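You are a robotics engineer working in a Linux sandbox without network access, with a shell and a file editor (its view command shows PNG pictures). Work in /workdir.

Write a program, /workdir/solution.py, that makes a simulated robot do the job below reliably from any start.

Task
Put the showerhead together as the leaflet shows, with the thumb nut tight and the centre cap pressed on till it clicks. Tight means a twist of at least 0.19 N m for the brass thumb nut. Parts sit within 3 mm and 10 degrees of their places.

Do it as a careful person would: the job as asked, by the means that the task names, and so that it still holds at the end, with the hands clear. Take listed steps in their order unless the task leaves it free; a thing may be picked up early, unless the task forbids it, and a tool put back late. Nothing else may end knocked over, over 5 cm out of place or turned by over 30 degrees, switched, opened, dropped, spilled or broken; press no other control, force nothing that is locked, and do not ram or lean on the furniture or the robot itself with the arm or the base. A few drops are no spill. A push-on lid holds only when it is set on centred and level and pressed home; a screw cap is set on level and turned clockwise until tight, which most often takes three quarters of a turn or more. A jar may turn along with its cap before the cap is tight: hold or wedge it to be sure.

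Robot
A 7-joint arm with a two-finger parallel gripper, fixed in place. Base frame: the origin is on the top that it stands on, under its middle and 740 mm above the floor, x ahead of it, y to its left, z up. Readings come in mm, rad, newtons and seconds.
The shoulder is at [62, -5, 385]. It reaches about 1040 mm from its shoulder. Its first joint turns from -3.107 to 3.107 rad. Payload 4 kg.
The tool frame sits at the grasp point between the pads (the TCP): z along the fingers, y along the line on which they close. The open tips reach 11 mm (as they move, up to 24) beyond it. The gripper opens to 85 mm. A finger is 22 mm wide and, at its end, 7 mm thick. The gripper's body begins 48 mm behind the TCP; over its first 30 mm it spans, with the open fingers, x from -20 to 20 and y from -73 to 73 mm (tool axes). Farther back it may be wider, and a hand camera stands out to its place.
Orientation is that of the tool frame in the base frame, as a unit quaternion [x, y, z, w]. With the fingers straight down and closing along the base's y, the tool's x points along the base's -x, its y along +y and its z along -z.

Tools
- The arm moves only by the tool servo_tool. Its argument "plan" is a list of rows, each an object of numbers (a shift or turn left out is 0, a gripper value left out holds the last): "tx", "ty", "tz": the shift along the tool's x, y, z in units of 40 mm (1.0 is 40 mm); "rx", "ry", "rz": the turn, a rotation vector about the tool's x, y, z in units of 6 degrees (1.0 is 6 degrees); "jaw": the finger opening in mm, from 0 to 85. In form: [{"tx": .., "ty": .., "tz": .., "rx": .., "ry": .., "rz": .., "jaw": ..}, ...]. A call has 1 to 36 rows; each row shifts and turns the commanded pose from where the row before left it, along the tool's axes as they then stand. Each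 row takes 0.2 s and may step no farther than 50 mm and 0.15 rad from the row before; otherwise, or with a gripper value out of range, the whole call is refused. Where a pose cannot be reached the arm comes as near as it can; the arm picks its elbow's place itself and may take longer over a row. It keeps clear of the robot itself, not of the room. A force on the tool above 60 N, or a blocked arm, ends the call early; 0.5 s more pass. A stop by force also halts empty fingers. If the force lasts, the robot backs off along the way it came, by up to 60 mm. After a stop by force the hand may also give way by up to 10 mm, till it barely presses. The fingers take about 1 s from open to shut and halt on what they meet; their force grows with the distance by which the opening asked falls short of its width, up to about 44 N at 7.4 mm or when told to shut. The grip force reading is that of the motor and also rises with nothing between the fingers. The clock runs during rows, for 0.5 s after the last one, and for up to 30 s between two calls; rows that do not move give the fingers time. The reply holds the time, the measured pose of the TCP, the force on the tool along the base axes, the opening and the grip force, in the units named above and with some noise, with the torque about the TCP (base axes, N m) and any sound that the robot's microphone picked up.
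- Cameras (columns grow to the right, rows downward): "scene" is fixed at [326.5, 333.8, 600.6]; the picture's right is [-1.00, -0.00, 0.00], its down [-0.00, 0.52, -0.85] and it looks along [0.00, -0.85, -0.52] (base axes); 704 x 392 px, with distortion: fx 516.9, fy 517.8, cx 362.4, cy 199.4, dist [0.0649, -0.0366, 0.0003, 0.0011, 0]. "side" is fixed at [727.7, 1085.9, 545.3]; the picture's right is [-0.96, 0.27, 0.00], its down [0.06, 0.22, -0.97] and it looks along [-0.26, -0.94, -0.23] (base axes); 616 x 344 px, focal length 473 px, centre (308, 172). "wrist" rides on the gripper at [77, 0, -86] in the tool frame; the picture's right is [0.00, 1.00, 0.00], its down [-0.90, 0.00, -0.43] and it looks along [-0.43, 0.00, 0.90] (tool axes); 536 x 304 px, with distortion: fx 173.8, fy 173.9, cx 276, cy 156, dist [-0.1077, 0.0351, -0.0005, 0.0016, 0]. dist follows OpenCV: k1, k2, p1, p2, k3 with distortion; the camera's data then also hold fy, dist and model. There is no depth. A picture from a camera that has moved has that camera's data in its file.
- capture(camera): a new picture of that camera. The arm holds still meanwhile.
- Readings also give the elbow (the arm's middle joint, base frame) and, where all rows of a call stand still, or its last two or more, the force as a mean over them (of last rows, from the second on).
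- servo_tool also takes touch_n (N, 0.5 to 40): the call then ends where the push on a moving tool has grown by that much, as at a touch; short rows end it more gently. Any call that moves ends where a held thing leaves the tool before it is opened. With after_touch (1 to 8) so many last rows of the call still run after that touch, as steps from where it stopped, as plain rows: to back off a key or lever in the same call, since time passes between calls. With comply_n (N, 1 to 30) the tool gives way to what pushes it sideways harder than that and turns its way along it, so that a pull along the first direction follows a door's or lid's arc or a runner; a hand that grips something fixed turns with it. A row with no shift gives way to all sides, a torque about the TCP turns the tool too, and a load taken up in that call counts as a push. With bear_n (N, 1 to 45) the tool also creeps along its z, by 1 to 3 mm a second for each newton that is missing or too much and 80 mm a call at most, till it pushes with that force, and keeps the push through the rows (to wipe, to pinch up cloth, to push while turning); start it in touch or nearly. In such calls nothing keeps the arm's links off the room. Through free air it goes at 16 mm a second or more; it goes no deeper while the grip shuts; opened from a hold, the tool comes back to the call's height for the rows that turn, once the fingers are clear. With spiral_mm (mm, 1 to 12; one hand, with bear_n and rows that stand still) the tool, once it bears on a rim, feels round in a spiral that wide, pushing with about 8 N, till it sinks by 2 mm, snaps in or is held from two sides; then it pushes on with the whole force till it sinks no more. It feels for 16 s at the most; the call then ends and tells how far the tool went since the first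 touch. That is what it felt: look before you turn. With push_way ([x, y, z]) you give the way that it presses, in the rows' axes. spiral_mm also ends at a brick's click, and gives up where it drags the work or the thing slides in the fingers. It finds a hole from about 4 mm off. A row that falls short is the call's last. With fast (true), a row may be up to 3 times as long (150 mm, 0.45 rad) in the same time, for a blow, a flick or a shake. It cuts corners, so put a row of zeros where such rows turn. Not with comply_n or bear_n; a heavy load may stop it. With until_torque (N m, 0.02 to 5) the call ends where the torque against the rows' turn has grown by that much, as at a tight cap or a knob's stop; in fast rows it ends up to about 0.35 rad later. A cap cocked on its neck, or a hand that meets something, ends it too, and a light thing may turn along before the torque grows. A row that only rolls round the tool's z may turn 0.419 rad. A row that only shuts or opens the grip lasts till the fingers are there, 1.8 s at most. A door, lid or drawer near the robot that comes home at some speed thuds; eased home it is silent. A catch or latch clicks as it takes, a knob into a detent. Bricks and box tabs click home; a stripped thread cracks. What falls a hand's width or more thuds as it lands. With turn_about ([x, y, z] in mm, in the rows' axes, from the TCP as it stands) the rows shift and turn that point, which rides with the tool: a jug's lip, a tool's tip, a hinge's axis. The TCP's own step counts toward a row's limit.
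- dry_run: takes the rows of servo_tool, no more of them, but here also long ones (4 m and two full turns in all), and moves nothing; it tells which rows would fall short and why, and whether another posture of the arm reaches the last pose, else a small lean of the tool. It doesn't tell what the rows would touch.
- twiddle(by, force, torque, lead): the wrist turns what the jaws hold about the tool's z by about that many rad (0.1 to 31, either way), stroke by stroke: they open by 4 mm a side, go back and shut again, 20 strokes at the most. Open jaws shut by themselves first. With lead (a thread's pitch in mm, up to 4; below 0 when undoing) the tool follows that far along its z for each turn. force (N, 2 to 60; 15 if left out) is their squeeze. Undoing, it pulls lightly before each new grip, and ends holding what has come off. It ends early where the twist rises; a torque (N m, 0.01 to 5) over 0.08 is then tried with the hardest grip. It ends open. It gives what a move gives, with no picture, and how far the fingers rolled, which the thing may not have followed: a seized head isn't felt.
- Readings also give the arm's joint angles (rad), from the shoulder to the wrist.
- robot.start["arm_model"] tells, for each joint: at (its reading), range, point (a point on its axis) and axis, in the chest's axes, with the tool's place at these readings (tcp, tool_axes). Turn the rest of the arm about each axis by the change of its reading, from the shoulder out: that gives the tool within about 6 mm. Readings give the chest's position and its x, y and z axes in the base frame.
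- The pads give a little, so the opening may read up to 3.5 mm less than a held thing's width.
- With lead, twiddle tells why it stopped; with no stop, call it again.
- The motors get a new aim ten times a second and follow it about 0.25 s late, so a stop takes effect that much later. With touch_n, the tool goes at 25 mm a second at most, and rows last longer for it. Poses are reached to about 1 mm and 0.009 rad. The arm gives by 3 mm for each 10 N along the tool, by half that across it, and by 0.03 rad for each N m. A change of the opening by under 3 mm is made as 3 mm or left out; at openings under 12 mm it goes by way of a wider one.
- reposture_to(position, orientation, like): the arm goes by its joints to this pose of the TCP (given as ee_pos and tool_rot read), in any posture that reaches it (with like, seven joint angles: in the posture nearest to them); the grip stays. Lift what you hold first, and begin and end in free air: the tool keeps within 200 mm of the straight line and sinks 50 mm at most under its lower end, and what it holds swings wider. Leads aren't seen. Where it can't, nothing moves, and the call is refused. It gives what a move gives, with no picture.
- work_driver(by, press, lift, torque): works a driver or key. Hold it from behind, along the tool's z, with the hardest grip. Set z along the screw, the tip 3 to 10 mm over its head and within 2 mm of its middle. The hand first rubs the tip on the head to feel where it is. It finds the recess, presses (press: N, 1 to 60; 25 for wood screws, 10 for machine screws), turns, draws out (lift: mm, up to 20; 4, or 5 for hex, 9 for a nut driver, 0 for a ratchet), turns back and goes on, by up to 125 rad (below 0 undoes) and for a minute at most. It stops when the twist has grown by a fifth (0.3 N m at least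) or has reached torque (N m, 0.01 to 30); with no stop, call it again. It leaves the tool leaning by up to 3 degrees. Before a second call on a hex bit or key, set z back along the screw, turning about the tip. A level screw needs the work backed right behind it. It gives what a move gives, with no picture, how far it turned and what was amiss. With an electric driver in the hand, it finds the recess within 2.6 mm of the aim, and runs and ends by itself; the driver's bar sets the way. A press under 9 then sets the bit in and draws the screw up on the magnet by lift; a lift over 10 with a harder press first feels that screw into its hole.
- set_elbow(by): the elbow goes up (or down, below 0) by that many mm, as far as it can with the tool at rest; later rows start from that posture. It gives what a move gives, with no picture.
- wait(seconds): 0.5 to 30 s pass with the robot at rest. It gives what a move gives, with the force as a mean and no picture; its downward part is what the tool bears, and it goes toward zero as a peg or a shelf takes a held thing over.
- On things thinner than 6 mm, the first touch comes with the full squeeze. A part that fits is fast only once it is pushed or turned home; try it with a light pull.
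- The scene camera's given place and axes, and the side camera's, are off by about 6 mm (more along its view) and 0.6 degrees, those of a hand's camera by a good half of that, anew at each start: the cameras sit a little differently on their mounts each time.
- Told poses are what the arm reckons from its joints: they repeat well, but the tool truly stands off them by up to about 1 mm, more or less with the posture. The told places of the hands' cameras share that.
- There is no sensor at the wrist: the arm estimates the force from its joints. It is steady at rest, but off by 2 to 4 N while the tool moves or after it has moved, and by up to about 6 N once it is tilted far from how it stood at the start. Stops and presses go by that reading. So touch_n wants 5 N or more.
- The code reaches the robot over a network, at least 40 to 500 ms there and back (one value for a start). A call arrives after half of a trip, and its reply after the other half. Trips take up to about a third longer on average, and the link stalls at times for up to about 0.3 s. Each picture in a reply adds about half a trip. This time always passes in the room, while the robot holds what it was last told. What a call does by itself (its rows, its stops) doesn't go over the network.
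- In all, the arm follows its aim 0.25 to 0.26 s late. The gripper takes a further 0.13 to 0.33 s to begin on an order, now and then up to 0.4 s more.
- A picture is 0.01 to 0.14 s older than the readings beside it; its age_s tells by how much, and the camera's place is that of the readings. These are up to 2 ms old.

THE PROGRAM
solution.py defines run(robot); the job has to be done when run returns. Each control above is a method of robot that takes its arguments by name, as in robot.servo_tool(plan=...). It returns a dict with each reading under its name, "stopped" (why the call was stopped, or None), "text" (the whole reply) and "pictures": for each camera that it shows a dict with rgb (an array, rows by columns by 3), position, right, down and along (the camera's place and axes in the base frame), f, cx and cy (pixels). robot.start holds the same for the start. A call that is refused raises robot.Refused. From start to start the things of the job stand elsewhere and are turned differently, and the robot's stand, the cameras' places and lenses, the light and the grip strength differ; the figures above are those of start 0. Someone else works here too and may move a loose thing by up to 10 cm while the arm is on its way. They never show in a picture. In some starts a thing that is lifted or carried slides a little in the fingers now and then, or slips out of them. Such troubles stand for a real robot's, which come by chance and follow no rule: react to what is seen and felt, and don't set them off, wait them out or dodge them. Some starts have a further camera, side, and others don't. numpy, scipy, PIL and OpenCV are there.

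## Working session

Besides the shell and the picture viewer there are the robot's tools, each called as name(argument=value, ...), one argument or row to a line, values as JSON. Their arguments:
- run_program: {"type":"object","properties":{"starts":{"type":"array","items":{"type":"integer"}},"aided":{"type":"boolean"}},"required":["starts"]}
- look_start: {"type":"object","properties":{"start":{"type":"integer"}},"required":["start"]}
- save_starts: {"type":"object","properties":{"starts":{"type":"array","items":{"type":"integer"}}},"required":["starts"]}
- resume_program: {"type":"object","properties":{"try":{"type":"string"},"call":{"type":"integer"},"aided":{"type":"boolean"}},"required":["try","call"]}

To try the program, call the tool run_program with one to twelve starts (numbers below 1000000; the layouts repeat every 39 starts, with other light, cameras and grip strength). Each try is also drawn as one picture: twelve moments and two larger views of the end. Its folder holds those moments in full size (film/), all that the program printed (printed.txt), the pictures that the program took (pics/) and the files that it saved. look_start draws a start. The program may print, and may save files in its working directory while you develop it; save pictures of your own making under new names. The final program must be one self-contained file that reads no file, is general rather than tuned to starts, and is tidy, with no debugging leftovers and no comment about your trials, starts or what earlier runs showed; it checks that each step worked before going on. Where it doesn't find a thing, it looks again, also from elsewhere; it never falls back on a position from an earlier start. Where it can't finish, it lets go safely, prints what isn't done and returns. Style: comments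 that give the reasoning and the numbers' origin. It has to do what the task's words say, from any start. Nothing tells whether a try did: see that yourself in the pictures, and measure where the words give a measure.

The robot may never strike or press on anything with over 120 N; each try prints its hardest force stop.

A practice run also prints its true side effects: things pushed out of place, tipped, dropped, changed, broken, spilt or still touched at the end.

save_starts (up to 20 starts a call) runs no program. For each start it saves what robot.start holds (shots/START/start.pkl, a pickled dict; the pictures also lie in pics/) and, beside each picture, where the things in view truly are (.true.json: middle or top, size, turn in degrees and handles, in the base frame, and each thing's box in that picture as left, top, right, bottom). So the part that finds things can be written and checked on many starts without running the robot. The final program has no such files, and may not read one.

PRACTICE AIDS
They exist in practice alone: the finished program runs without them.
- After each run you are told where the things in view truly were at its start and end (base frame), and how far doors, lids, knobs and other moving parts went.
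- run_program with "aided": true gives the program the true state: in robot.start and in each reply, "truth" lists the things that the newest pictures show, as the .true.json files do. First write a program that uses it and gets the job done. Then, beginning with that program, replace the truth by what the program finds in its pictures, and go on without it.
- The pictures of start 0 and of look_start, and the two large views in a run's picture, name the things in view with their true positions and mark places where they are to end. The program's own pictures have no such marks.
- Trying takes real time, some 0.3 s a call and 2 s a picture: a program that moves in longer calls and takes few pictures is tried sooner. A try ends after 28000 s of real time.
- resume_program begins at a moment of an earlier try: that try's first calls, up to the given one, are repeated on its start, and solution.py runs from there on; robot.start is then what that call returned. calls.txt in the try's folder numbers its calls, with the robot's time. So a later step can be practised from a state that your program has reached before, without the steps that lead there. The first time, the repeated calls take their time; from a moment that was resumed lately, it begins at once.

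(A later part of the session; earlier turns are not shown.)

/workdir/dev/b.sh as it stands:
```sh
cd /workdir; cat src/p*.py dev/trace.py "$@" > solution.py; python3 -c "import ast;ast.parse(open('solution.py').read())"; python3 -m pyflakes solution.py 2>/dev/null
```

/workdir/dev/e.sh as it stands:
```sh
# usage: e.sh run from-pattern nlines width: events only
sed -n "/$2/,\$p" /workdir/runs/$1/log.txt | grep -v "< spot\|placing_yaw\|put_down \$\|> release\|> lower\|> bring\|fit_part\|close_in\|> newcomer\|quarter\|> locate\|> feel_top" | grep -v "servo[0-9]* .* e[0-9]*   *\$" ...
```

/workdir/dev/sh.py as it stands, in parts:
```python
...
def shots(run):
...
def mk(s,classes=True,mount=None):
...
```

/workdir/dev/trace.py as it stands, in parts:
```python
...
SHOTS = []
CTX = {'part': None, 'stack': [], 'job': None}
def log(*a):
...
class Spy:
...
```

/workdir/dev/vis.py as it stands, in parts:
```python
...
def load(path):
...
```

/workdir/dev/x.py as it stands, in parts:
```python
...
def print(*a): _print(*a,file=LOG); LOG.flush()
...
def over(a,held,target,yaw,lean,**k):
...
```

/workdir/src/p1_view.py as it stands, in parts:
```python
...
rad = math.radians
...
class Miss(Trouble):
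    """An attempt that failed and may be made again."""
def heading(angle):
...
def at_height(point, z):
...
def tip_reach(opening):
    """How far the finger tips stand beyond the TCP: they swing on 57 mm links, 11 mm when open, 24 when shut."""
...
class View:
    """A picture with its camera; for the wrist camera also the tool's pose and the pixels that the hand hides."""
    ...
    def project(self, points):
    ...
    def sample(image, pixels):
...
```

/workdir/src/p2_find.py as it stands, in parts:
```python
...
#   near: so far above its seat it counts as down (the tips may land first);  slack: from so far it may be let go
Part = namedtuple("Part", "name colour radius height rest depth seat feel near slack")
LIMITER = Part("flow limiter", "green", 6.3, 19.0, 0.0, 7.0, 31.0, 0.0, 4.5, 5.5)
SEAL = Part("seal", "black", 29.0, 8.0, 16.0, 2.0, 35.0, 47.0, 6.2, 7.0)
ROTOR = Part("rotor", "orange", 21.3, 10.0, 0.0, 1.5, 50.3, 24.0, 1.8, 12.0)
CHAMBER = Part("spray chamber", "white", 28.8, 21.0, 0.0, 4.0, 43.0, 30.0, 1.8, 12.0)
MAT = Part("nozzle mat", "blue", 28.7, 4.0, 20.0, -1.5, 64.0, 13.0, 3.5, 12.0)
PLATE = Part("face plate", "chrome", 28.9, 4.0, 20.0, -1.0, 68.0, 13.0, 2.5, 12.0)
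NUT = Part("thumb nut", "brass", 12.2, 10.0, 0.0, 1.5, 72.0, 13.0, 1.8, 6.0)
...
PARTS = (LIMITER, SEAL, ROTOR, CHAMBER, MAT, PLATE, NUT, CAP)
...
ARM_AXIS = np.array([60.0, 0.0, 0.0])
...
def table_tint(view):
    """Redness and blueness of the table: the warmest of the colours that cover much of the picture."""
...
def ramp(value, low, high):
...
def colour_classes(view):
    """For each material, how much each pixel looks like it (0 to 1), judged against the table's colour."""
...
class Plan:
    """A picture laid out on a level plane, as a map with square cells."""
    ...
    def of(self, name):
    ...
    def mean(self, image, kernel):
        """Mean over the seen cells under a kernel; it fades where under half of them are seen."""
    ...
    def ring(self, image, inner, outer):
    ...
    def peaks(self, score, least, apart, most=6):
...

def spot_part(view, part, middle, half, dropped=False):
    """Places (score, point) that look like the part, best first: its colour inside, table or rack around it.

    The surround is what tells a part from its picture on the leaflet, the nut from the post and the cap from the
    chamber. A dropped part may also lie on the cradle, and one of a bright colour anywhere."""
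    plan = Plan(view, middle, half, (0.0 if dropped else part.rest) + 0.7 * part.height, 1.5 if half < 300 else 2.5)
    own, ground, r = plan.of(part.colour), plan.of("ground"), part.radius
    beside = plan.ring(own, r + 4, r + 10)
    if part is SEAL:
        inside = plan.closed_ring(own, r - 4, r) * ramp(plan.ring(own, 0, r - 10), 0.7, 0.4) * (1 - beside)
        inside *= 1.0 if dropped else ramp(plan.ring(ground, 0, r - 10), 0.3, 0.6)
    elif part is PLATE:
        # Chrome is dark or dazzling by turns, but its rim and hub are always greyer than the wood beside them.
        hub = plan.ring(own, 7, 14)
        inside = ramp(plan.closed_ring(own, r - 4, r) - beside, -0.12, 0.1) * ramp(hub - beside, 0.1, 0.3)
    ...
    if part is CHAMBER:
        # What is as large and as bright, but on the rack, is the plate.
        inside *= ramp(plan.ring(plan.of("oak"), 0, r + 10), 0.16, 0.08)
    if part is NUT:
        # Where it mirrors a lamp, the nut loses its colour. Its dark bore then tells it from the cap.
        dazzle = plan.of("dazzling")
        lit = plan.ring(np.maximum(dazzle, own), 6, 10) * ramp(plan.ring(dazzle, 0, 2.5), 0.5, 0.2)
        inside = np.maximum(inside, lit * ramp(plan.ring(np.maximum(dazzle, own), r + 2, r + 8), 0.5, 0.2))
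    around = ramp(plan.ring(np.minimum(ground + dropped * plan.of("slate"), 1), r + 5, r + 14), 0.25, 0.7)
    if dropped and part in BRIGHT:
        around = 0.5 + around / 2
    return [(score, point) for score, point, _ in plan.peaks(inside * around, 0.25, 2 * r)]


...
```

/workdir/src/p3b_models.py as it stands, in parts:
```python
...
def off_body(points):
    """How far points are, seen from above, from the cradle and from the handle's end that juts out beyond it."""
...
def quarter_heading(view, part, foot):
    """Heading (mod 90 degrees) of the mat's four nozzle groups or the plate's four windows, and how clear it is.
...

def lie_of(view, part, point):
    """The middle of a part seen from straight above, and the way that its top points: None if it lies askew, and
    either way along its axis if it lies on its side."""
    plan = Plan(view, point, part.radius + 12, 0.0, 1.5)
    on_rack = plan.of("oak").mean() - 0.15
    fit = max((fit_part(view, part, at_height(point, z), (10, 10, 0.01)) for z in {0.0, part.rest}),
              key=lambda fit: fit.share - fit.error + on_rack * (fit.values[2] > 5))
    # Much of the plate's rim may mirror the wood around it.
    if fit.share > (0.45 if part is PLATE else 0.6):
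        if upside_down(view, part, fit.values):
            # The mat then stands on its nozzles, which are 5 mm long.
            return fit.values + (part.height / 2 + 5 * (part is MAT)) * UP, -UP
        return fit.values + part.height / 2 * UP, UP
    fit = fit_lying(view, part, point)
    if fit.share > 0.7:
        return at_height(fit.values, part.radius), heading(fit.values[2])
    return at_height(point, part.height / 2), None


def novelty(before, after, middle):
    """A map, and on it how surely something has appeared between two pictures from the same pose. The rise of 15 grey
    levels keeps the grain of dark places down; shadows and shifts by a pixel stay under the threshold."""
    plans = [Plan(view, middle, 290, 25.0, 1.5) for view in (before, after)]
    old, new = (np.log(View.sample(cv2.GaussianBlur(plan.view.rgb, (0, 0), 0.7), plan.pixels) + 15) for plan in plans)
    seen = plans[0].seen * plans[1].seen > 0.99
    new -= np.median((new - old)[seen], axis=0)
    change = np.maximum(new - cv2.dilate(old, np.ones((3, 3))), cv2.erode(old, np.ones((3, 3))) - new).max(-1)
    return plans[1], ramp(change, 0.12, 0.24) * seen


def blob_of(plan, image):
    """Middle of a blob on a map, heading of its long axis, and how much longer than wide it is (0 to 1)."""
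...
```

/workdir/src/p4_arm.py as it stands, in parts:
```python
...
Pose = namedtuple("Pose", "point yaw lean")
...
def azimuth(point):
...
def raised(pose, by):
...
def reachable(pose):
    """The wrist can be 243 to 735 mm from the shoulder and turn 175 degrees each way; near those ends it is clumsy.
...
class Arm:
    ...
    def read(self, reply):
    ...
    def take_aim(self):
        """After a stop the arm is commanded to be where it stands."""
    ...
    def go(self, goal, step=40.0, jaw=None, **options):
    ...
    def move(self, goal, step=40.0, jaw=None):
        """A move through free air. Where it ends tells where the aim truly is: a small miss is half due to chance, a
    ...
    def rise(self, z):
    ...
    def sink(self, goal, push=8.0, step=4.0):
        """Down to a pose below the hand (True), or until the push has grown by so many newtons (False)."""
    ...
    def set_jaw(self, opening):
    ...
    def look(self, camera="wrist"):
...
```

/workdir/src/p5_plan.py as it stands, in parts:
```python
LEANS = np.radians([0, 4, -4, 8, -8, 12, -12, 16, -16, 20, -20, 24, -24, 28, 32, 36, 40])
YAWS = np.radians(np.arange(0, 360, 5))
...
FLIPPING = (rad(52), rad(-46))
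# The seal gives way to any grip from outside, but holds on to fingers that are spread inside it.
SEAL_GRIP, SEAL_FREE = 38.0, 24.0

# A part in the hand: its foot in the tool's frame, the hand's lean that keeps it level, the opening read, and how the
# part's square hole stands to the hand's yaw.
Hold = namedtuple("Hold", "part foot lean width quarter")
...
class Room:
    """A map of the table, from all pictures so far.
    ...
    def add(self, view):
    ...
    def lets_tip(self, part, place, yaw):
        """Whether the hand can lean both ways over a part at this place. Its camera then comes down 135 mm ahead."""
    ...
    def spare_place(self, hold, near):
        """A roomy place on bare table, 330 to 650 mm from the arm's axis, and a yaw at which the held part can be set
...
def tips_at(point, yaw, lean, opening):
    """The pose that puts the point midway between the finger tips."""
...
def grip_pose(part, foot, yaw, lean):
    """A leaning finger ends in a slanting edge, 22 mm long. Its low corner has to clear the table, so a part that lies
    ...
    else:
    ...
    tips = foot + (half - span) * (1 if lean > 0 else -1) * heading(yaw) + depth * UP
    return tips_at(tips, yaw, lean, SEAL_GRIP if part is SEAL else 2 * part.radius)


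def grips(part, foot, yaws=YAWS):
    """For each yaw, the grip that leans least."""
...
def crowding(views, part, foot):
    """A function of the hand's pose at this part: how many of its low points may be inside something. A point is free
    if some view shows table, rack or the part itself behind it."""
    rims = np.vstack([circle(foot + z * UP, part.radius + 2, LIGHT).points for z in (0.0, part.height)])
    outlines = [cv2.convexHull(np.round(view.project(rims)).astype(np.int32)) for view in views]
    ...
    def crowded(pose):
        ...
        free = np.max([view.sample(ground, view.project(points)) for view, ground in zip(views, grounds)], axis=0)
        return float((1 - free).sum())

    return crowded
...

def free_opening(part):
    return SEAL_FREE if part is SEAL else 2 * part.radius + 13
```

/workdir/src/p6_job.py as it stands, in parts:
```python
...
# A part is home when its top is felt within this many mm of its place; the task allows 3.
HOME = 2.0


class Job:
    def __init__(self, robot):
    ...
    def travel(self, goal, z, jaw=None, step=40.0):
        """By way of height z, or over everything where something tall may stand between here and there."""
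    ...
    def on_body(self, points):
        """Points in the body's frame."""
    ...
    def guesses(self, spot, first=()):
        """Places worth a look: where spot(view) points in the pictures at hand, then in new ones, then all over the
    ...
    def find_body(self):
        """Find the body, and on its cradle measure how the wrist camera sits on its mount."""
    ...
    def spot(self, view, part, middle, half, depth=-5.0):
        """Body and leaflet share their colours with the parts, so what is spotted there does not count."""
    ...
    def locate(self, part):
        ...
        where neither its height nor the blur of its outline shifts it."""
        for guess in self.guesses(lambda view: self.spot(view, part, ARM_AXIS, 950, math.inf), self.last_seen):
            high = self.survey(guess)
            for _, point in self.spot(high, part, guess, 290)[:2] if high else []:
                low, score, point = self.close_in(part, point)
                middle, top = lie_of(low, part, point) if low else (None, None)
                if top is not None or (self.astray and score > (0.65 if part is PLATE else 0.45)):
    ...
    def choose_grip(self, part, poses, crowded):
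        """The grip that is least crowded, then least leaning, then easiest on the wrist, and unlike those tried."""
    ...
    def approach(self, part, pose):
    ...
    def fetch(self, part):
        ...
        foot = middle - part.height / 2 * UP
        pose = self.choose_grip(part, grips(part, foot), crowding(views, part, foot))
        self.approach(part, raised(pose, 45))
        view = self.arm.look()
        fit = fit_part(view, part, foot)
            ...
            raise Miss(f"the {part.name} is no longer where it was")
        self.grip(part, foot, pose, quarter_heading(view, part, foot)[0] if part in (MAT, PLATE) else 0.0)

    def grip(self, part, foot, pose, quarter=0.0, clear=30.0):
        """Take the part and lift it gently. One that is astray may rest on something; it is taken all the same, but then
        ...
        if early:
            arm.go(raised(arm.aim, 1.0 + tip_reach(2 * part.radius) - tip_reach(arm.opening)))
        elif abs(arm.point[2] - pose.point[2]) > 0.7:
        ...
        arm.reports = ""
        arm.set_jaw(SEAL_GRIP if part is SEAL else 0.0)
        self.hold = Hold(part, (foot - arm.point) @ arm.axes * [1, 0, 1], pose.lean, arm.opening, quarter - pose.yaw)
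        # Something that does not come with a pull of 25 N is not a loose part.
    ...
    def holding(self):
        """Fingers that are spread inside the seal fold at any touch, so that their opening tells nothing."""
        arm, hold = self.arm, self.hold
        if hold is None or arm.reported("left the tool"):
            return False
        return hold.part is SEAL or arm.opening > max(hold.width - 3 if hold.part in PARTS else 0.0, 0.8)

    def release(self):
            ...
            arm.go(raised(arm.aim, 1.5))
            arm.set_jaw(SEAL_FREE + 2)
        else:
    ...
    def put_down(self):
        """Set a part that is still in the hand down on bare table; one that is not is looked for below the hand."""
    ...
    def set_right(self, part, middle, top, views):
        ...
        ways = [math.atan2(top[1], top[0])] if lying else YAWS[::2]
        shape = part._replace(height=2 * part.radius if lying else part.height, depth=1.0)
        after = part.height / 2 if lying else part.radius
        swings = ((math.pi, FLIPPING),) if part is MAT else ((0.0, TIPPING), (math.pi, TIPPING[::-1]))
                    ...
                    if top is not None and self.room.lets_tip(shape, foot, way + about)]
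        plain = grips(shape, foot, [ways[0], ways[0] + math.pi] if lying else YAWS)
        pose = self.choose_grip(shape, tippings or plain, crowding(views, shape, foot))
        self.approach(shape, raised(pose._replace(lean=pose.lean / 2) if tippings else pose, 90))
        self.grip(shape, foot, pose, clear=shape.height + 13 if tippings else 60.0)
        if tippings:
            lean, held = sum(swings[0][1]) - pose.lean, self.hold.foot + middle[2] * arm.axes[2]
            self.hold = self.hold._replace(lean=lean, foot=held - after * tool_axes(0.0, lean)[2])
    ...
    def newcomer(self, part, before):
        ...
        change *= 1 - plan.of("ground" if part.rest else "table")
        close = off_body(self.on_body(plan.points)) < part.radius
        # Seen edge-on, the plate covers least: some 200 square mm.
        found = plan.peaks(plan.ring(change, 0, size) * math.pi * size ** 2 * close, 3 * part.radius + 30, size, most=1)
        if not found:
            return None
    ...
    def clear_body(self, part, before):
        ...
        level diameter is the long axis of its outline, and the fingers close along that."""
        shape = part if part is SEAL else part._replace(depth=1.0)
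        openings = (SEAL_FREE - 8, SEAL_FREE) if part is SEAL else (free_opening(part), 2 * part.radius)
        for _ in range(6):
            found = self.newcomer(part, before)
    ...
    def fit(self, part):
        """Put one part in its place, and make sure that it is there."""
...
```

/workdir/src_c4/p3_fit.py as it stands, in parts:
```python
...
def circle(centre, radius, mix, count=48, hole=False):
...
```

```bash
cd /workdir; sed -n '/> fit nozzle/,/> fit face/p' runs/043_start13/log.txt | grep -v "< spot\|placing\|put_down\|release" | grep -A4 "> grip\|< locate\|> bring" | grep "servo\|grip\|locate\|DROP" | sed -E 's/ +/ /g; s/F \[([^]]*)\] Tz [-0-9.]* /F\1 /; s/ J3 .* e[0-9]+//' | cut -c1-150 | head -40;  sed -n '/> fit nozzle/,/> fit face/p' runs/043_start13/log.txt | grep "shot" | awk '{ $1=$1 }; 1' | cut -c1-70 | uniq -f2
```

```text
 < locate [[307.42 342.92 22. ],[0. 0. 1.],[view,view]]
 < choose_grip P([307.42 342.92 37.93],35,0)
 #154 t263 servo3 [308.49 342.85 149.82] F 0.3 2.1 -0.6 w 70.4 g 0.0 
 #155 t264 servo2 [307.39 342.35 82.12] F-0.1 1.8 -0.3 w 70.4 g 0.0 
 > grip nozzle mat [307.42 342.92 20. ] P([307.42 342.92 37.93],35,0) 0.10 
 #157 t265 servo1 [308.1 342.46 68.53] F0.5 1.3 0.6 w 70.4 g 0.2 
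 #158 t267 servo7 [307.6 343.26 38.23] F0.9 1.8 1.3 w 70.4 g 0.1 {'touch_n': 8.0} 
 #159 t270 servo3 [307.6 343.46 38.53] F0.9 1.8 1.5 w 58.0 g 20.8 
 #160 t271 servo3 [307.6 343.36 53.63] F 1.2 2.2 -1.1 w 58.0 g 20.6 {'touch_n': 25.0} foot 35.1
 < locate [[349.9 330.56 2. ],None,[view,view]]
 < choose_grip P([349.9 330.56 20.43],80,0)
 #175 t290 servo5 [350.19 330.77 150.13] F0.3 0.8 1.1 w 70.4 g 0.0 
 #176 t290 servo1 [349.79 330.07 110.33] F0.5 2.2 1.2 w 70.4 g 0.0 
 > grip nozzle mat [349.9 330.56 0. ] P([349.9 330.56 20.43],80,0) {'clear': 60.0}
 #177 t292 servo2 [350.09 331.17 80.53] F0.8 1.4 1.  w 70.4 g 0.0 
 #178 t294 servo13 [349.79 330.87 41.63] F0.7 2.5 4.7 w 70.8 g 1.1 {'touch_n': 8.0} ["stopped in row 11: touch; the commanded pose now lies on the row
 #179 t295 servo1 [349.29 331.07 46.03] F0.6 3.4 0.8 w 70.4 g 0.0 
 #180 t298 servo3 [349.79 330.97 46.43] F0.6 3.4 1.7 w 5.6 g 18.8 
 < locate [[397.35 118.16 2. ],[0. 0. 1.],[view,view]]
 < choose_grip P([391.44 119.21 20.23],-10,0)
 #196 t329 servo4 [391.8 119.3 150.33] F0. 1.4 1.1 w 70.4 g 0.1 
 #197 t330 servo3 [391.2 119.4 64.63] F-0.6 0.8 0.5 w 70.4 g 0.1 
 > grip nozzle mat [397.35 118.16 0. ] P([391.44 119.21 20.23],-10,0) 0.41 
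 #199 t332 servo1 [391.39 119.7 50.54] F-0.7 2.1 0.8 w 70.4 g 0.0 
 #200 t334 servo7 [391.89 119.7 20.54] F0.3 1.1 1.2 w 70.4 g 0.0 {'touch_n': 8.0} 
 #201 t335 servo3 [392.59 120.6 26.74] F0. 0.4 4.1 w 39.2 g 13.5 ['stops so far: 1, the hardest at 60 N', 'stopped in row 1: the force on the tool pas
 #202 t337 servo3 [392.49 120.1 40.34] F0.8 1.1 0.1 w 31.6 g 17.3 {'touch_n': 25.0} ['stops so far: 1, the hardest at 60 N'] foot 13.6
 < locate [[398.26 116.57 2. ],[0. 0. 1.],[view,view]]
 < choose_grip P([394.82 121.49 20.23],-55,0)
 #214 t353 servo10 [395.18 122.02 149.74] F-0.6 0.5 1.2 w 70.4 g 0.1 ['stops so far: 1, the hardest at 60 N'] 
 #215 t354 servo3 [394.28 121.82 65.04] F 0. 1.1 -0.1 w 70.4 g 0.0 ['stops so far: 1, the hardest at 60 N'] 
 > grip nozzle mat [398.26 116.57 -0. ] P([394.82 121.49 20.23],-55,0) 0.33 
 #217 t355 servo1 [394.48 122.13 50.54] F-0.5 1.8 0.7 w 70.4 g 0.0 ['stops so far: 1, the hardest at 60 N'] 
 #218 t358 servo7 [395.18 121.13 20.14] F-0.5 2.4 0.8 w 70.4 g 0.2 {'touch_n': 8.0} ['stops so far: 1, the hardest at 60 N'] 
 #219 t360 servo3 [395.68 121.23 22.34] F-0.7 1.9 6.4 w 42.4 g 19.1 ['stops so far: 1, the hardest at 60 N'] 
 #220 t362 servo4 [394.78 121.43 35.74] F-0.4 2.7 0.5 w 42.0 g 17.1 {'touch_n': 25.0} ['stops so far: 1, the hardest at 60 N'] foot 13.4
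 #221 t363 servo3 [395.08 121.13 121.24] F-0.8 2. 1.3 w 42.0 g 18.1 ['stops so far: 1, the hardest at 60 N'] 
 #222 t367 servo17 [549.68 245.03 120.64] F1.6 0.7 0.4 w 42.0 g 17.3 ['stops so far: 1, the hardest at 60 N'] 
#149 shot28 wrist truth [307. 342. 20.] yaw 6.0 tilt 0
#168 shot32 wrist truth [349. 330. 8.] yaw -10.0 tilt 10
#191 shot36 wrist truth [397. 117. 0.] yaw -156.0 tilt 0
#209 shot40 wrist truth [398. 116. 0.] yaw -161.0 tilt 0
```

```bash
cd /workdir; grep END runs/043_start13/log.txt; cat > dev/x_t.py <<'E'

def run(robot):
    spy = Spy(robot); job = Job(spy); CTX['job'] = job; CTX['part'] = MAT; arm = job.arm
    arm.mount = np.zeros(6); arm.take_aim()
    def where():
        arm.look(); t = [x for x in SHOTS[-1]['truth'] if 'mat' in x['name']][0]
        return np.array([*t['centre'][:2], t['foot_top_z'][0]]), t['tilt']
    foot, _ = where()
    for yaw, z, ask in ((-10, 0.8, 52), (-10, 0.0, 52), (-10, -1.0, 52), (-10, -1.0, 0), (35, -1.0, 52), (35, 0.0, 45)):
        pose = tips_at(at_height(foot, z), rad(yaw), 0.0, 57.4)
        arm.move(raised(pose, 30), jaw=66); arm.sink(pose, step=5)
        a = arm.point[2] - tip_reach(57.4)
        arm.set_jaw(ask); w, g, b = arm.opening, arm.reply['gripper_force'], arm.point[2] - tip_reach(57.4)
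        arm.go(raised(arm.aim, 20), step=5); f, tilt = where()
        print(yaw, z, ask, 'tips', round(a, 1), round(b, 1), 'w', w, g, 'then', arm.opening, f, tilt)
        arm.sink(raised(arm.aim, -19), step=5); arm.set_jaw(66); arm.go(raised(arm.aim, 30), step=5)
        foot, _ = where()
    pickle.dump(SHOTS, open('shots.pkl', 'wb'))
E
sh dev/b.sh dev/x_t.py
```

```text
END [550.77 250.46   0.  ] 0.9624550991153572 [ 3.55  1.22  6.1  -0.    0.   -0.  ] [ 0.46  0.42 -0.16]
```

resume_program(
  try="runs/043_start13",
  call=197,
  aided=true,
)

```text
start 13: the program ran to its end; ended at 408 s after 55 calls; force stops 0; side effects: none; picture: runs/044_start13/film.png
truly, at the start (base frame, mm): green flow limiter middle [737.0, 129.0, 10.0], turned -39.0 degrees; black seal middle [383.0, 323.0, 20.0], turned -14.0 degrees; orange rotor middle [457.0, 229.0, 5.0], turned -60.0 degrees; white spray chamber middle [823.0, 408.0, 11.0], turned -22.0 degrees; blue nozzle mat middle [307.0, 342.0, 25.0], turned 6.0 degrees; chrome face plate middle [231.0, 361.0, 22.0], turned -29.0 degrees; brass thumb nut middle [566.0, 393.0, 5.0], turned -119.0 degrees; white centre cap middle [666.0, 168.0, 7.0], turned 131.0 degrees
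truly, at the end (base frame, mm): green flow limiter middle [560.0, 263.0, 41.0], turned 10.0 degrees; black seal middle [550.0, 250.0, 39.0], turned -80.0 degrees; white spray chamber middle [550.0, 249.0, 54.0], turned -22.0 degrees; blue nozzle mat middle [396.0, 114.0, 5.0], turned -154.0 degrees; chrome face plate middle [216.0, 365.0, 22.0], turned -29.0 degrees; brass thumb nut middle [566.0, 393.0, 5.0], turned -119.0 degrees; white centre cap middle [666.0, 168.0, 7.0], turned 131.0 degrees; oak peg board middle [291.0, 345.0, 13.0], turned -14.0 degrees; leaflet middle [486.0, 557.0, 133.0], turned -3.0 degrees
-10 0.8 52 tips 1.0 1.5 w 53.6 2.4 then 53.6 [397. 116.  19.] 0
-10 0.0 52 tips -0.2 1.2 w 53.2 3.5 then 52.8 [397. 115.  19.] 0
-10 -1.0 52 tips -1.2 0.7 w 54.0 4.4 then 53.2 [397. 114.  18.] 0
-10 -1.0 0 tips -1.4 2.7 w 43.6 17.1 then 42.0 [396. 114.  16.] 0
35 -1.0 52 tips -1.1 0.7 w 53.6 3.9 then 53.2 [396. 114.  18.] 0
35 0.0 45 tips -0.5 1.6 w 49.2 8.9 then 48.4 [396. 113.  17.] 0
```

```bash
cd /workdir; python3 - <<'E'
s=open('dev/x_t.py').read()
s=s.replace("((-10, 0.8, 52), (-10, 0.0, 52), (-10, -1.0, 52), (-10, -1.0, 0), (35, -1.0, 52), (35, 0.0, 45))","((-10, 0.8, 52), (-10, -1.0, 53), (-10, 2.0, 52))")
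s=s.replace("        arm.sink(raised(arm.aim, -19)","        arm.set_jaw(0); f, tilt = where(); print('  hard', arm.opening, arm.reply['gripper_force'], f, tilt)\n        arm.sink(raised(arm.aim, -19)")
open('dev/x_t.py','w').write(s)
E
sh dev/b.sh dev/x_t.py
```

```text
(no output)
```

resume_program(
  try="runs/043_start13",
  call=197,
  aided=true,
)

```text
start 13: the program ran to its end; ended at 377 s after 34 calls; force stops 0; side effects: none; picture: runs/045_start13/film.png
truly, at the start (base frame, mm): green flow limiter middle [737.0, 129.0, 10.0], turned -39.0 degrees; black seal middle [383.0, 323.0, 20.0], turned -14.0 degrees; orange rotor middle [457.0, 229.0, 5.0], turned -60.0 degrees; white spray chamber middle [823.0, 408.0, 11.0], turned -22.0 degrees; blue nozzle mat middle [307.0, 342.0, 25.0], turned 6.0 degrees; chrome face plate middle [231.0, 361.0, 22.0], turned -29.0 degrees; brass thumb nut middle [566.0, 393.0, 5.0], turned -119.0 degrees; white centre cap middle [666.0, 168.0, 7.0], turned 131.0 degrees
truly, at the end (base frame, mm): black seal middle [550.0, 250.0, 39.0], turned -80.0 degrees; white spray chamber middle [550.0, 249.0, 54.0], turned -22.0 degrees; blue nozzle mat middle [401.0, 112.0, 5.0], turned -163.0 degrees; chrome face plate middle [216.0, 365.0, 22.0], turned -29.0 degrees; brass thumb nut middle [566.0, 393.0, 5.0], turned -119.0 degrees; white centre cap middle [666.0, 168.0, 7.0], turned 131.0 degrees; oak peg board middle [291.0, 345.0, 13.0], turned -14.0 degrees; leaflet middle [486.0, 557.0, 133.0], turned -3.0 degrees
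-10 0.8 52 tips 0.8 1.5 w 53.6 3.0 then 53.6 [396. 116.  20.] 0
  hard 42.4 18.4 [396. 116.  17.] 0
-10 -1.0 53 tips -1.0 0.6 w 54.4 3.2 then 53.6 [397. 117.  19.] 0
  hard 42.0 17.5 [397. 117.  15.] 0
-10 2.0 52 tips 1.5 4.5 w 53.2 3.6 then 51.2 [397. 117.   0.] 0
  hard 0.0 15.5 [397. 117.   0.] 0
```

```bash
cd /workdir; cat > dev/x_t.py <<'E'

def run(robot):
    spy = Spy(robot); job = Job(spy); CTX['job'] = job; CTX['part'] = MAT; arm = job.arm
    arm.mount = np.zeros(6); arm.take_aim()
    def where():
        arm.look(); t = [x for x in SHOTS[-1]['truth'] if 'mat' in x['name']][0]
        return np.array([*t['centre'][:2], t['foot_top_z'][0]]), t['tilt'], t['yaw']
    foot, _, yaw = where()
    for w, dy in ((70, 0), (36, 45), (13, 0), (44, 0)):
        pose = tips_at(at_height(foot, -4), rad(yaw % 90 + dy - 90 * (dy > 0)), 0.0, w)
        arm.move(raised(pose, 30), jaw=w); arm.sink(pose, step=2); print('touch', w, dy, round(arm.point[2] - tip_reach(arm.opening), 1)); arm.move(raised(pose, 30))
    for dy, z, ask in ((0, 3.0, 0), (0, 4.5, 0), (0, 0.8, 0), (10, 3.0, 0)):
        pose = tips_at(at_height(foot, z), rad(yaw % 90 + dy), 0.0, 50)
        arm.move(raised(pose, 30), jaw=66); arm.sink(pose, step=5)
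        a = arm.point[2] - tip_reach(50)
        arm.set_jaw(ask); w, g, b = arm.opening, arm.reply['gripper_force'], arm.point[2] - tip_reach(50)
        arm.go(raised(arm.aim, 20), step=5); f, tilt, y2 = where()
        print(dy, z, ask, 'tips', round(a, 1), round(b, 1), 'w', w, g, 'then', arm.opening, f, tilt, yaw, y2)
        arm.sink(raised(arm.aim, -19), step=5); arm.set_jaw(66); arm.go(raised(arm.aim, 30), step=5)
        foot, _, yaw = where()
    pickle.dump(SHOTS, open('shots.pkl', 'wb'))
E
sh dev/b.sh dev/x_t.py
```

```text
(no output)
```

resume_program(
  try="runs/043_start13",
  call=197,
  aided=true,
)

```text
start 13: the program ran to its end; ended at 407 s after 49 calls; force stops 2, the hardest at 60 N; side effects: none; picture: runs/046_start13/film.png
truly, at the start (base frame, mm): green flow limiter middle [737.0, 129.0, 10.0], turned -39.0 degrees; black seal middle [383.0, 323.0, 20.0], turned -14.0 degrees; orange rotor middle [457.0, 229.0, 5.0], turned -60.0 degrees; white spray chamber middle [823.0, 408.0, 11.0], turned -22.0 degrees; blue nozzle mat middle [307.0, 342.0, 25.0], turned 6.0 degrees; chrome face plate middle [231.0, 361.0, 22.0], turned -29.0 degrees; brass thumb nut middle [566.0, 393.0, 5.0], turned -119.0 degrees; white centre cap middle [666.0, 168.0, 7.0], turned 131.0 degrees
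truly, at the end (base frame, mm): black seal middle [550.0, 250.0, 39.0], turned -80.0 degrees; white spray chamber middle [550.0, 249.0, 54.0], turned -22.0 degrees; blue nozzle mat middle [396.0, 117.0, 5.0], turned -153.0 degrees; chrome face plate middle [216.0, 365.0, 22.0], turned -29.0 degrees; brass thumb nut middle [566.0, 393.0, 5.0], turned -119.0 degrees; white centre cap middle [666.0, 168.0, 7.0], turned 131.0 degrees; oak peg board middle [291.0, 345.0, 13.0], turned -14.0 degrees; leaflet middle [486.0, 557.0, 133.0], turned -3.0 degrees
touch 70 0 0.3
touch 36 45 9.1
touch 13 0 4.2
touch 44 0 4.3
0 3.0 0 tips 2.6 6.5 w 35.6 20.7 then 31.2 [396. 117.  16.] 0 -156.0 -156.0
0 4.5 0 tips 4.4 6.0 w 33.6 19.9 then 32.4 [397. 117.  18.] 0 -156.0 -156.0
0 0.8 0 tips 0.3 6.4 w 35.6 13.7 then 32.4 [396. 118.  18.] 1 -156.0 -156.0
10 3.0 0 tips 2.4 5.7 w 36.4 13.4 then 34.0 [397. 117.  19.] 0 -156.0 -154.0
```

```bash
cd /workdir; python3 - <<'E'
s=open('dev/x_t.py').read()
s=s.replace("((70, 0), (36, 45), (13, 0), (44, 0))","((52, 45), (48, 45))").replace("((0, 3.0, 0), (0, 4.5, 0), (0, 0.8, 0), (10, 3.0, 0))","((-45, 4.8, 0), (-45, 5.8, 0), (-45, 0.8, 0), (-35, 4.8, 0))")
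open('dev/x_t.py','w').write(s)
E
sh dev/b.sh dev/x_t.py
```

```text
(no output)
```

resume_program(
  try="runs/043_start13",
  call=197,
  aided=true,
)

```text
start 13: the program ran to its end; ended at 396 s after 43 calls; force stops 0; side effects: none; picture: runs/047_start13/film.png
truly, at the start (base frame, mm): green flow limiter middle [737.0, 129.0, 10.0], turned -39.0 degrees; black seal middle [383.0, 323.0, 20.0], turned -14.0 degrees; orange rotor middle [457.0, 229.0, 5.0], turned -60.0 degrees; white spray chamber middle [823.0, 408.0, 11.0], turned -22.0 degrees; blue nozzle mat middle [307.0, 342.0, 25.0], turned 6.0 degrees; chrome face plate middle [231.0, 361.0, 22.0], turned -29.0 degrees; brass thumb nut middle [566.0, 393.0, 5.0], turned -119.0 degrees; white centre cap middle [666.0, 168.0, 7.0], turned 131.0 degrees
truly, at the end (base frame, mm): black seal middle [550.0, 250.0, 39.0], turned -80.0 degrees; white spray chamber middle [550.0, 249.0, 54.0], turned -22.0 degrees; blue nozzle mat middle [395.0, 115.0, 5.0], turned -154.0 degrees; chrome face plate middle [216.0, 365.0, 22.0], turned -29.0 degrees; brass thumb nut middle [566.0, 393.0, 5.0], turned -119.0 degrees; white centre cap middle [666.0, 168.0, 7.0], turned 131.0 degrees; oak peg board middle [291.0, 345.0, 13.0], turned -14.0 degrees; leaflet middle [486.0, 557.0, 133.0], turned -3.0 degrees
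touch 52 45 4.2
touch 48 45 4.4
-45 4.8 0 tips 4.2 7.0 w 32.4 19.0 then 31.6 [396. 117.  17.] 1 -156.0 -156.0
-45 5.8 0 tips 5.9 7.0 w 32.4 20.1 then 31.6 [396. 116.  19.] 0 -156.0 -156.0
-45 0.8 0 tips -0.1 5.5 w 39.6 17.2 then 32.0 [396. 116.  14.] 0 -156.0 -156.0
-35 4.8 0 tips 4.5 6.2 w 35.2 16.6 then 33.6 [396. 115.  19.] 0 -156.0 -155.0
```

```bash
cd /workdir; python3 - <<'E'
def edit(p, *pairs):
    s=open(p).read()
    for a,b in pairs:
        assert s.count(a)==1,(p,s.count(a),a)
        s=s.replace(a,b)
    open(p,'w').write(s)
open('/workdir/dev/ed.py','w').write('''def edit(p, *pairs):
    p='/workdir/src/'+p; s=open(p).read()
    for a,b in pairs:
        assert s.count(a)==1,(p,s.count(a),a)
        s=s.replace(a,b)
    open(p,'w').write(s)
''')
E
cat dev/lib.py dev/t40.py
```

```text
import glob,sys,json,pickle,time
sys.path.insert(0,'/workdir/dev')
import vis
exec(''.join(open(f).read() for f in sorted(glob.glob('/workdir/src/p*.py'))))
np.set_printoptions(precision=2,suppress=True,linewidth=200)
CAMR_=np.array([[0,1,0],[-0.9024,0,-0.4311],[-0.4311,0,0.9024]]).T
def mkview(path,opening=85.,tint=None):
    p=vis.load(path)
    tool=None
    if 'wrist' in path:
        Rc=np.array([p['right'],p['down'],p['along']]).T; R=Rc@CAMR_.T; u,_,vt=np.linalg.svd(R); R=u@vt
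        tool=(p['position']-R@np.array([77,0,-86.]),R)
    v=View(p); v.tool=tool
    if tool: v.mask_hand(opening)
    v.tint=table_tint(v) if tint is None else tint; v.classes=colour_classes(v)
    return v
exec(open('/workdir/dev/sh.py').read())
run=sys.argv[1]; upto=int(sys.argv[2]); S=shots(run)
st=int(run.split('start')[-1].strip('/'))
room=Room()
start=pickle.load(open(f'/workdir/shots/{st}/start.pkl','rb'))
for n,p in start['pictures'].items():
    if n=='wrist': continue
    v=View(p); v.tint=table_tint(v); v.classes=colour_classes(v); room.add(v)
for s in S[:upto+1]:
    if s['camera']=='wrist' and ('look_at' in s['stack'] or True):
        v=mk(s); room.add(v)
p=partof(S[upto]); f,t=truth(S[upto])
print(p.name,f, 'depth',room.depth(f) if f is not None else None)
if f is not None: print(spot_part(v,p,f,100,True))
im=np.zeros(room.bare.shape+(3,),np.uint8); im[...,1]=room.bare*200; im[...,0]=(room.depths>0)*200; im[...,2]=room.ground*120
pl,yaw=room.spare_place(p,f if f is not None else S[upto]['point']); print('spare',pl,yaw,azimuth(pl))
c=((pl[:2]+room.HALF)/room.CELL).astype(int); cv2.circle(im,tuple(map(int,c)),3,(255,255,255),-1)
im=cv2.resize(im[::-1],None,fx=2,fy=2,interpolation=cv2.INTER_NEAREST)
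im2=np.zeros((im.shape[0],536,3),np.uint8); im2[:304]=vis.gain(v.rgb)
vis.save('/workdir/dev/o.png',np.hstack([im,im2]))
```

```bash
cd /workdir; cat > dev/t47.py <<'E'
exec(open('/workdir/dev/sh.py').read())
def room_of(run, partname):
    S=shots(run); st=int(run.split('start')[-1].strip('/'))
    room=Room(); start=pickle.load(open(f'/workdir/shots/{st}/start.pkl','rb'))
    for n,p in start['pictures'].items():
        if n=='wrist': continue
        v=View(p); v.tint=table_tint(v); v.classes=colour_classes(v); room.add(v)
    for s in S:
        if s['camera']=='wrist' and (s['stack'][-1:] in (['fit'],['locate'],['close_in'],['find_body'])): room.add(mk(s))
        if s['part']==partname and s['stack'][-1]=='fetch': return room, s
if __name__=='__main__':
  for run in sorted(glob.glob('/workdir/runs/03[46]_*')+glob.glob('/workdir/runs/042_*')):
    out=[]
    for part in (LIMITER,CHAMBER,NUT):
        r=room_of(run,part.name)
        if not r: continue
        room,s=r; hold=Hold(part,np.array([0,0,22.]),0.,20,0)
        pl,yaw=room.spare_place(hold,s['point'])
        out.append(sum(room.lets_tip(part,pl,yaw+rad(o)) for o in (0,-10,10)))
    print(run[-7:],out,end='; ',flush=True)
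E
time python3 dev/t47.py
```

```text
_start1 [0, np.int64(3), np.int64(3)]; _start2 [np.int64(3), np.int64(3), np.int64(3)]; _start3 [np.int64(3), np.int64(3), np.int64(3)]; _start5 [np.int64(3), np.int64(1), np.int64(3)]; _start6 [np.int64(3), np.int64(3), np.int64(3)]; _start7 [np.int64(3), np.int64(3), np.int64(3)]; start10 [np.int64(2), np.int64(3), np.int64(3)]; start11 [np.int64(3), np.int64(3), np.int64(3)]; start15 [np.int64(3), np.int64(3), np.int64(3)]; start16 [np.int64(3), np.int64(3), np.int64(3)]; start17 [np.int64(3), np.int64(3)]; start18 [np.int64(3), np.int64(3), np.int64(3)]; start30 [np.int64(1), 0, np.int64(3)]; start33 [np.int64(3), np.int64(3), np.int64(3)]; start34 [np.int64(3), np.int64(3), np.int64(3)]; start36 [np.int64(3), np.int64(3), np.int64(3)]; _start8 [np.int64(3), np.int64(1), np.int64(3)]; _start9 [np.int64(3), np.int64(3), np.int64(3)]; start16 [np.int64(3), np.int64(3), np.int64(3)]; start17 [np.int64(3), np.int64(3), np.int64(3)]; start19 [np.int64(3), np.int64(3), np.int64(3)]; start20 [np.int64(3), np.int64(3), np.int64(3)]; start22 [np.int64(3), np.int64(3), np.int64(3)]; start23 [np.int64(1), np.int64(3), np.int64(3)]; start24 [np.int64(3), np.int64(3), np.int64(3)]; start26 [np.int64(3), np.int64(3), np.int64(3)]; start27 [np.int64(3), np.int64(2), np.int64(3)]; start28 [np.int64(3), np.int64(3), np.int64(3)]; start29 [np.int64(1), np.int64(3), np.int64(3)]; start31 [np.int64(3), np.int64(2), np.int64(3)]; 
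real	1m38.207s
user	1m28.984s
sys	0m8.966s
```

```bash
cd /workdir; python3 - <<'E'
exec(open('dev/ed.py').read())
edit('p2_find.py',
('''def spot_part(view, part, middle, half, dropped=False):
    """Places (score, point) that look like the part, best first: its colour inside, table or rack around it.

    The surround is what tells a part from its picture on the leaflet, the nut from the post and the cap from the
    chamber. A dropped part may also lie on the cradle, and one of a bright colour anywhere."""
    plan = Plan(view, middle, half, (0.0 if dropped else part.rest) + 0.7 * part.height, 1.5 if half < 300 else 2.5)
''','''def likeness(plan, part, dropped):
    """How much each place looks like the part: its colour inside, table or rack around it.

    The surround is what tells a part from its picture on the leaflet, the nut from the post and the cap from the
    chamber. A dropped part may also lie on the cradle, and one of a bright colour anywhere."""
'''),
('''    around = ramp(''','''    if part is MAT and dropped:
        # Nothing else is so blue, and on its edge the mat covers only an eighth of its circle.
        inside = np.cbrt(ramp(inside, 0.04, 1.0))
    around = ramp('''),
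('''    return [(score, point) for score, point, _ in plan.peaks(inside * around, 0.25, 2 * r)]
''','''    return inside * around


def spot_part(view, part, middle, half, dropped):
    """Places (score, point) that look like the part, best first. A dropped one lies on the table or across the rack."""
    plans = [Plan(view, middle, half, rest + 0.7 * part.height, 1.5 if half < 300 else 2.5)
             for rest in ({0.0, 0.7 * part.rest} if dropped else {part.rest})]
    scores = np.max([likeness(plan, part, dropped) for plan in plans], axis=0)
    return [(score, point) for score, point, _ in plans[0].peaks(scores, 0.25, 2 * part.radius)]
'''))
edit('p3b_models.py',
('''def lie_of(view, part, point):
    """The middle of a part seen from straight above, and the way that its top points: None if it lies askew, and
    either way along its axis if it lies on its side."""
''','''def lie_of(view, part, point, rests):
    """The middle of a part seen from straight above, and the way that its top points: None if it lies askew, and
    either way along its axis if it lies on its side. A level part has its foot at one of the given heights."""
'''),
('for z in {0.0, part.rest}),','for z in rests),'),
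('''    # Much of the plate's rim may mirror the wood around it.
    if fit.share > (0.45 if part is PLATE else 0.6):
''','''    if part.rest and on_rack > 0 and fit.values[2] < 5:
        return at_height(point, part.height / 2), None
    # Much of the plate's rim may mirror the wood around it.
    if fit.share > (0.45 if part is PLATE else 0.6):
'''),
('''def novelty(''','''def rail_within(view, point):
    """A point on the strongest line that shows within the seal, such as a rail of the rack, and that line's heading."""
    plan = Plan(view, point, 19, SEAL.rest, 1.0)
    dy, dx = np.gradient(View.sample(view.rgb, plan.pixels).mean(-1))
    slopes = (dx + 1j * dy) ** 2 * (np.linalg.norm((plan.points - point)[..., :2], axis=-1) < 19)
    return at_height(blob_of(plan, np.abs(slopes))[0], 0.0), np.angle(-slopes.sum()) / 2


def novelty('''))
edit('p5_plan.py',
('''    return tips_at(tips, yaw, lean, SEAL_GRIP if part is SEAL else 2 * part.radius)
''','''    return tips_at(tips, yaw, lean, grip_width(part))
'''),
('''    if some view shows table, rack or the part itself behind it."""
''','''    if some view shows table, rack or the part itself behind it; below the rack's rails, table is the better."""
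'''),
('''        return float((1 - free).sum())
''','''        oak = views[-1].sample(views[-1].classes["oak"], views[-1].project(points))
        return float((1 - free + 0.5 * oak * (points[:, 2] < SEAL.rest)).sum())
'''),
('''def free_opening(part):
''','''def grip_width(part):
    return SEAL_GRIP if part is SEAL else 2 * part.radius


def free_opening(part):
'''),
('''SEAL_GRIP, SEAL_FREE = 38.0, 24.0
''','''SEAL_GRIP, SEAL_FREE = 38.0, 24.0
# Where the tips cannot reach below the mat, they ride over its rim. It is then taken by its nozzles, which squash.
NOZZLES = MAT._replace(radius=22.0, depth=5.4)
'''))
edit('p6_job.py',
('''lie_of(low, part, point) if low''','''lie_of(low, part, point, rests) if low'''),
('''        for guess in self.guesses(lambda view: self.spot(view, part, ARM_AXIS, 950, math.inf), self.last_seen):
''','''        # A part that has not come with a second grip is lower than it looked.
        rests = {0.0, part.rest} if len(self.tried) < 2 else {0.0}
        for guess in self.guesses(lambda view: self.spot(view, part, ARM_AXIS, 950, math.inf), self.last_seen):
'''),
('''        pose = self.choose_grip(part, grips(part, foot), crowding(views, part, foot))
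        self.approach(part, raised(pose, 45))
''','''        shape, yaws = part, YAWS
        if part is MAT and foot[2] < 5:
            shape, yaws = NOZZLES, quarter_heading(views[-1], part, foot)[0] + YAWS[::9]
        pose = self.choose_grip(shape, grips(shape, foot, yaws), crowding(views, part, foot))
        self.approach(shape, raised(pose, 45))
'''),
('''        self.grip(part, foot, pose, quarter_heading(view, part, foot)[0] if part in (MAT, PLATE) else 0.0)
''','''        self.grip(shape, foot, pose)
        quarter = quarter_heading(view, part, foot)[0] if part in (MAT, PLATE) else 0.0
        self.hold = self.hold._replace(part=part, quarter=quarter - pose.yaw)
'''),
('''    def grip(self, part, foot, pose, quarter=0.0, clear=30.0):''','''    def grip(self, part, foot, pose, clear=30.0):'''),
('''tip_reach(2 * part.radius) - tip_reach(arm.opening)''','''tip_reach(grip_width(part)) - tip_reach(arm.opening)'''),
('''        arm.set_jaw(SEAL_GRIP if part is SEAL else 0.0)
''','''        # A hard squeeze makes a leaning mat jump on end.
        gently = part.name == MAT.name and part not in (MAT, NOZZLES)
        arm.set_jaw(SEAL_GRIP if part is SEAL else 2 * MAT.radius - 6 if gently else 0.0)
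'''),
('''pose.lean, arm.opening, quarter - pose.yaw)''','''pose.lean, arm.opening, 0.0)'''),
('''        """Fingers that are spread inside the seal fold at any touch, so that their opening tells nothing."""
''','''        """Fingers that are spread inside the seal fold at any touch, so that their opening tells nothing. Otherwise
        what is much narrower or wider than the part is something else, such as a peg or rail of the rack."""
'''),
('''        return hold.part is SEAL or arm.opening > max(hold.width - 3 if hold.part in PARTS else 0.0, 0.8)
''','''        least = hold.width - 3 if hold.part in PARTS and hold.part is not MAT else 0.0
        most = 2 * math.hypot(hold.part.radius, hold.part.height / 2) + 3
        return hold.part is SEAL or max(least, 0.7 * hold.part.radius) < arm.opening < most
'''),
('''        shape = part._replace(height=2 * part.radius if lying else part.height, depth=1.0)
''','''        shape = part if part is SEAL else part._replace(height=2 * part.radius if lying else part.height, depth=1.0)
'''),
('''        plain = grips(shape, foot, [ways[0], ways[0] + math.pi] if lying else YAWS)
''','''        plain = grips(shape, foot, [ways[0], ways[0] + math.pi] if lying else YAWS)
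        if part is SEAL:
            # The fingers have to go down astride a rail that the seal has fallen over.
            rail, way = rail_within(views[-1], foot)
            tippings, plain = [], grips(part, (foot + rail) / 2, way + YAWS[::18])
'''),
('''        close = off_body(self.on_body(plan.points)) < part.radius
''','''        close = off_body(self.on_body(plan.points)) < part.radius
        if part.rest:
            close &= plan.ring(plan.of("oak"), 0, size + 10) < 0.15
'''))
E
grep -n "range(16)" src/p6_job.py; sed -n '/def set_right/,/def newcomer/p' src/p6_job.py
```

```text
480:        for _ in range(16):
    def set_right(self, part, middle, top, views):
        """Tip a fallen part's top up by a quarter turn. Where there is no room for that, or where the part lies askew,
        it is only taken up, to be set down on bare table."""
        arm, foot = self.arm, at_height(middle, 0.0)
        lying, self.top = top is not None and not top[2], np.zeros(3) if top is None else top
        ways = [math.atan2(top[1], top[0])] if lying else YAWS[::2]
        shape = part if part is SEAL else part._replace(height=2 * part.radius if lying else part.height, depth=1.0)
        after = part.height / 2 if lying else part.radius
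        swings = ((math.pi, FLIPPING),) if part is MAT else ((0.0, TIPPING), (math.pi, TIPPING[::-1]))
        # The mat is so flat that it has to be held near a corner of the pads.
        tippings = [tipping_grip(part, middle, way + about, leans, 17.5 if part is MAT else after)
                    for way in ways for about, leans in swings
                    if top is not None and self.room.lets_tip(shape, foot, way + about)]
        plain = grips(shape, foot, [ways[0], ways[0] + math.pi] if lying else YAWS)
        if part is SEAL:
            # The fingers have to go down astride a rail that the seal has fallen over.
            rail, way = rail_within(views[-1], foot)
            tippings, plain = [], grips(part, (foot + rail) / 2, way + YAWS[::18])
        pose = self.choose_grip(shape, tippings or plain, crowding(views, shape, foot))
        self.approach(shape, raised(pose._replace(lean=pose.lean / 2) if tippings else pose, 90))
        self.grip(shape, foot, pose, clear=shape.height + 13 if tippings else 60.0)
        if tippings:
            lean, held = sum(swings[0][1]) - pose.lean, self.hold.foot + middle[2] * arm.axes[2]
            self.hold = self.hold._replace(lean=lean, foot=held - after * tool_axes(0.0, lean)[2])
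            self.set_down(foot, pose.yaw, 0.0)
            arm.move(arm.aim._replace(lean=0.0))

    def newcomer(self, part, before):
```

```bash
cd /workdir; python3 - <<'E'
exec(open('dev/ed.py').read())
edit('p2_find.py',
('''Part = namedtuple("Part", "name colour radius height rest depth seat feel near slack")
''','''#   jaw: the opening asked for to grip it; the seal gives way from outside, but holds on to fingers spread inside it
Part = namedtuple("Part", "name colour radius height rest depth seat feel near slack jaw", defaults=[0.0])
'''),
('47.0, 6.2, 7.0)','47.0, 6.2, 7.0, 38.0)'))
edit('p5_plan.py',
('''# The seal gives way to any grip from outside, but holds on to fingers that are spread inside it.
SEAL_GRIP, SEAL_FREE = 38.0, 24.0
''',''),
('''    return SEAL_GRIP if part is SEAL else 2 * part.radius
''','''    return part.jaw if part is SEAL else 2 * part.radius
'''),
('''    return SEAL_FREE if part is SEAL else 2 * part.radius + 13
''','''    """Opening at which the fingers pass the part. Within the seal they still straddle post and limiter."""
    return 24.0 if part is SEAL else 2 * part.radius + 13


def fallen(part):
    """How to grip a part that lies anyhow: as low as can be, and the mat gently, since it would jump on end."""
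    return part if part is SEAL else part._replace(depth=1.0, jaw=51.0 if part is MAT else 0.0)
'''))
edit('p6_job.py',
('''        # A hard squeeze makes a leaning mat jump on end.
        gently = part.name == MAT.name and part not in (MAT, NOZZLES)
        arm.set_jaw(SEAL_GRIP if part is SEAL else 2 * MAT.radius - 6 if gently else 0.0)
''','''        arm.set_jaw(part.jaw)
'''),
('arm.set_jaw(SEAL_FREE + 2)','arm.set_jaw(free_opening(part) + 2)'),
('''        shape = part if part is SEAL else part._replace(height=2 * part.radius if lying else part.height, depth=1.0)
''','''        shape = fallen(part)._replace(height=2 * part.radius) if lying and part is not SEAL else fallen(part)
'''),
('''        shape = part if part is SEAL else part._replace(depth=1.0)
        openings = (SEAL_FREE - 8, SEAL_FREE) if part is SEAL else (free_opening(part), 2 * part.radius)
''','''        shape, openings = fallen(part), (free_opening(part), 16.0 if part is SEAL else 2 * part.radius)
'''),
('''        for _ in range(16):
''','''        for _ in range(ATTEMPTS):
'''),
('''HOME = 2.0
''','''HOME = 2.0
# Setting a fallen part right may take four attempts in which nothing else goes wrong.
ATTEMPTS = 16
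'''))
E
sed -i 's/SEAL_FREE if part is SEAL/24 if part is SEAL/' dev/x_drop.py dev/x_drop2.py
cat > dev/x_rack.py <<'E'


# ---------------- practice: drop a part over the place it came from, again and again
import random
ATTEMPTS = 60
ST = dict(n=0, home=None, t=0)
class Done(Trouble): pass
def bring(self):
    part, arm = self.hold.part, self.arm
    arm.rise(120)
    arm.look(); t = [x for x in SHOTS[-1]['truth'] if part.name in x['name']]
    rack = [(x['centre'][:2], x['yaw']) for x in SHOTS[-1]['truth'] if 'peg' in x['name']]
    if t:
        f = np.array([*t[0]['centre'][:2], t[0]['foot_top_z'][0]])
        print(part.name[-4:], ST['n'], 'grips', len(self.tried), 'inhand', np.round((f - arm.point) @ arm.axes - self.hold.foot, 1), 'tilt', t[0]['tilt'], 'w', arm.opening, flush=True)
    else: print(part.name[-4:], ST['n'], 'grips', len(self.tried), 'UNSEEN')
    if ST['home'] is None: ST['home'] = arm.point.copy()
    if ST['n'] >= TESTS.get(part, 0): raise Done('next')
    rng = random.Random(hash((round(self.origin[0]), PARTS.index(part), ST['n'], SEED))); ST['n'] += 1
    spot = at_height(ST['home'], 120) + rng.uniform(*RANGE) * heading(rng.uniform(0, 6.28))
    poses = [Pose(spot, azimuth(spot) + rad(y), l) for l in [self.hold.lean + rad(rng.uniform(-TILT, TILT))] + list(LEANS) for y in (rng.uniform(-90, 90), 0)]
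    self.travel([p for p in poses if reachable(p)][0], 130, step=30)
    arm.set_jaw(24 if part is SEAL else 70 if part.radius > 28 else 2 * part.radius + 6)
    log('DROP', part.name, arm.point); self.tried = [arm.aim.yaw]
    arm.reports += 'left the tool'
    raise Miss('dropped on purpose')
Job.bring = bring
def _run(robot):
    job = Job(robot); job.find_body()
    for part in TESTS:
        ST.update(n=0, home=None)
        try: job.fit(part)
        except Done: job.put_down()
        except Trouble as e: print('TROUBLE', e); job.put_down()
SEED, TESTS, RANGE, TILT = 1, {SEAL: 3, MAT: 3, PLATE: 3}, (8, 40), 10
E
sh dev/b.sh dev/x_rack.py
```

```text
(no output)
```

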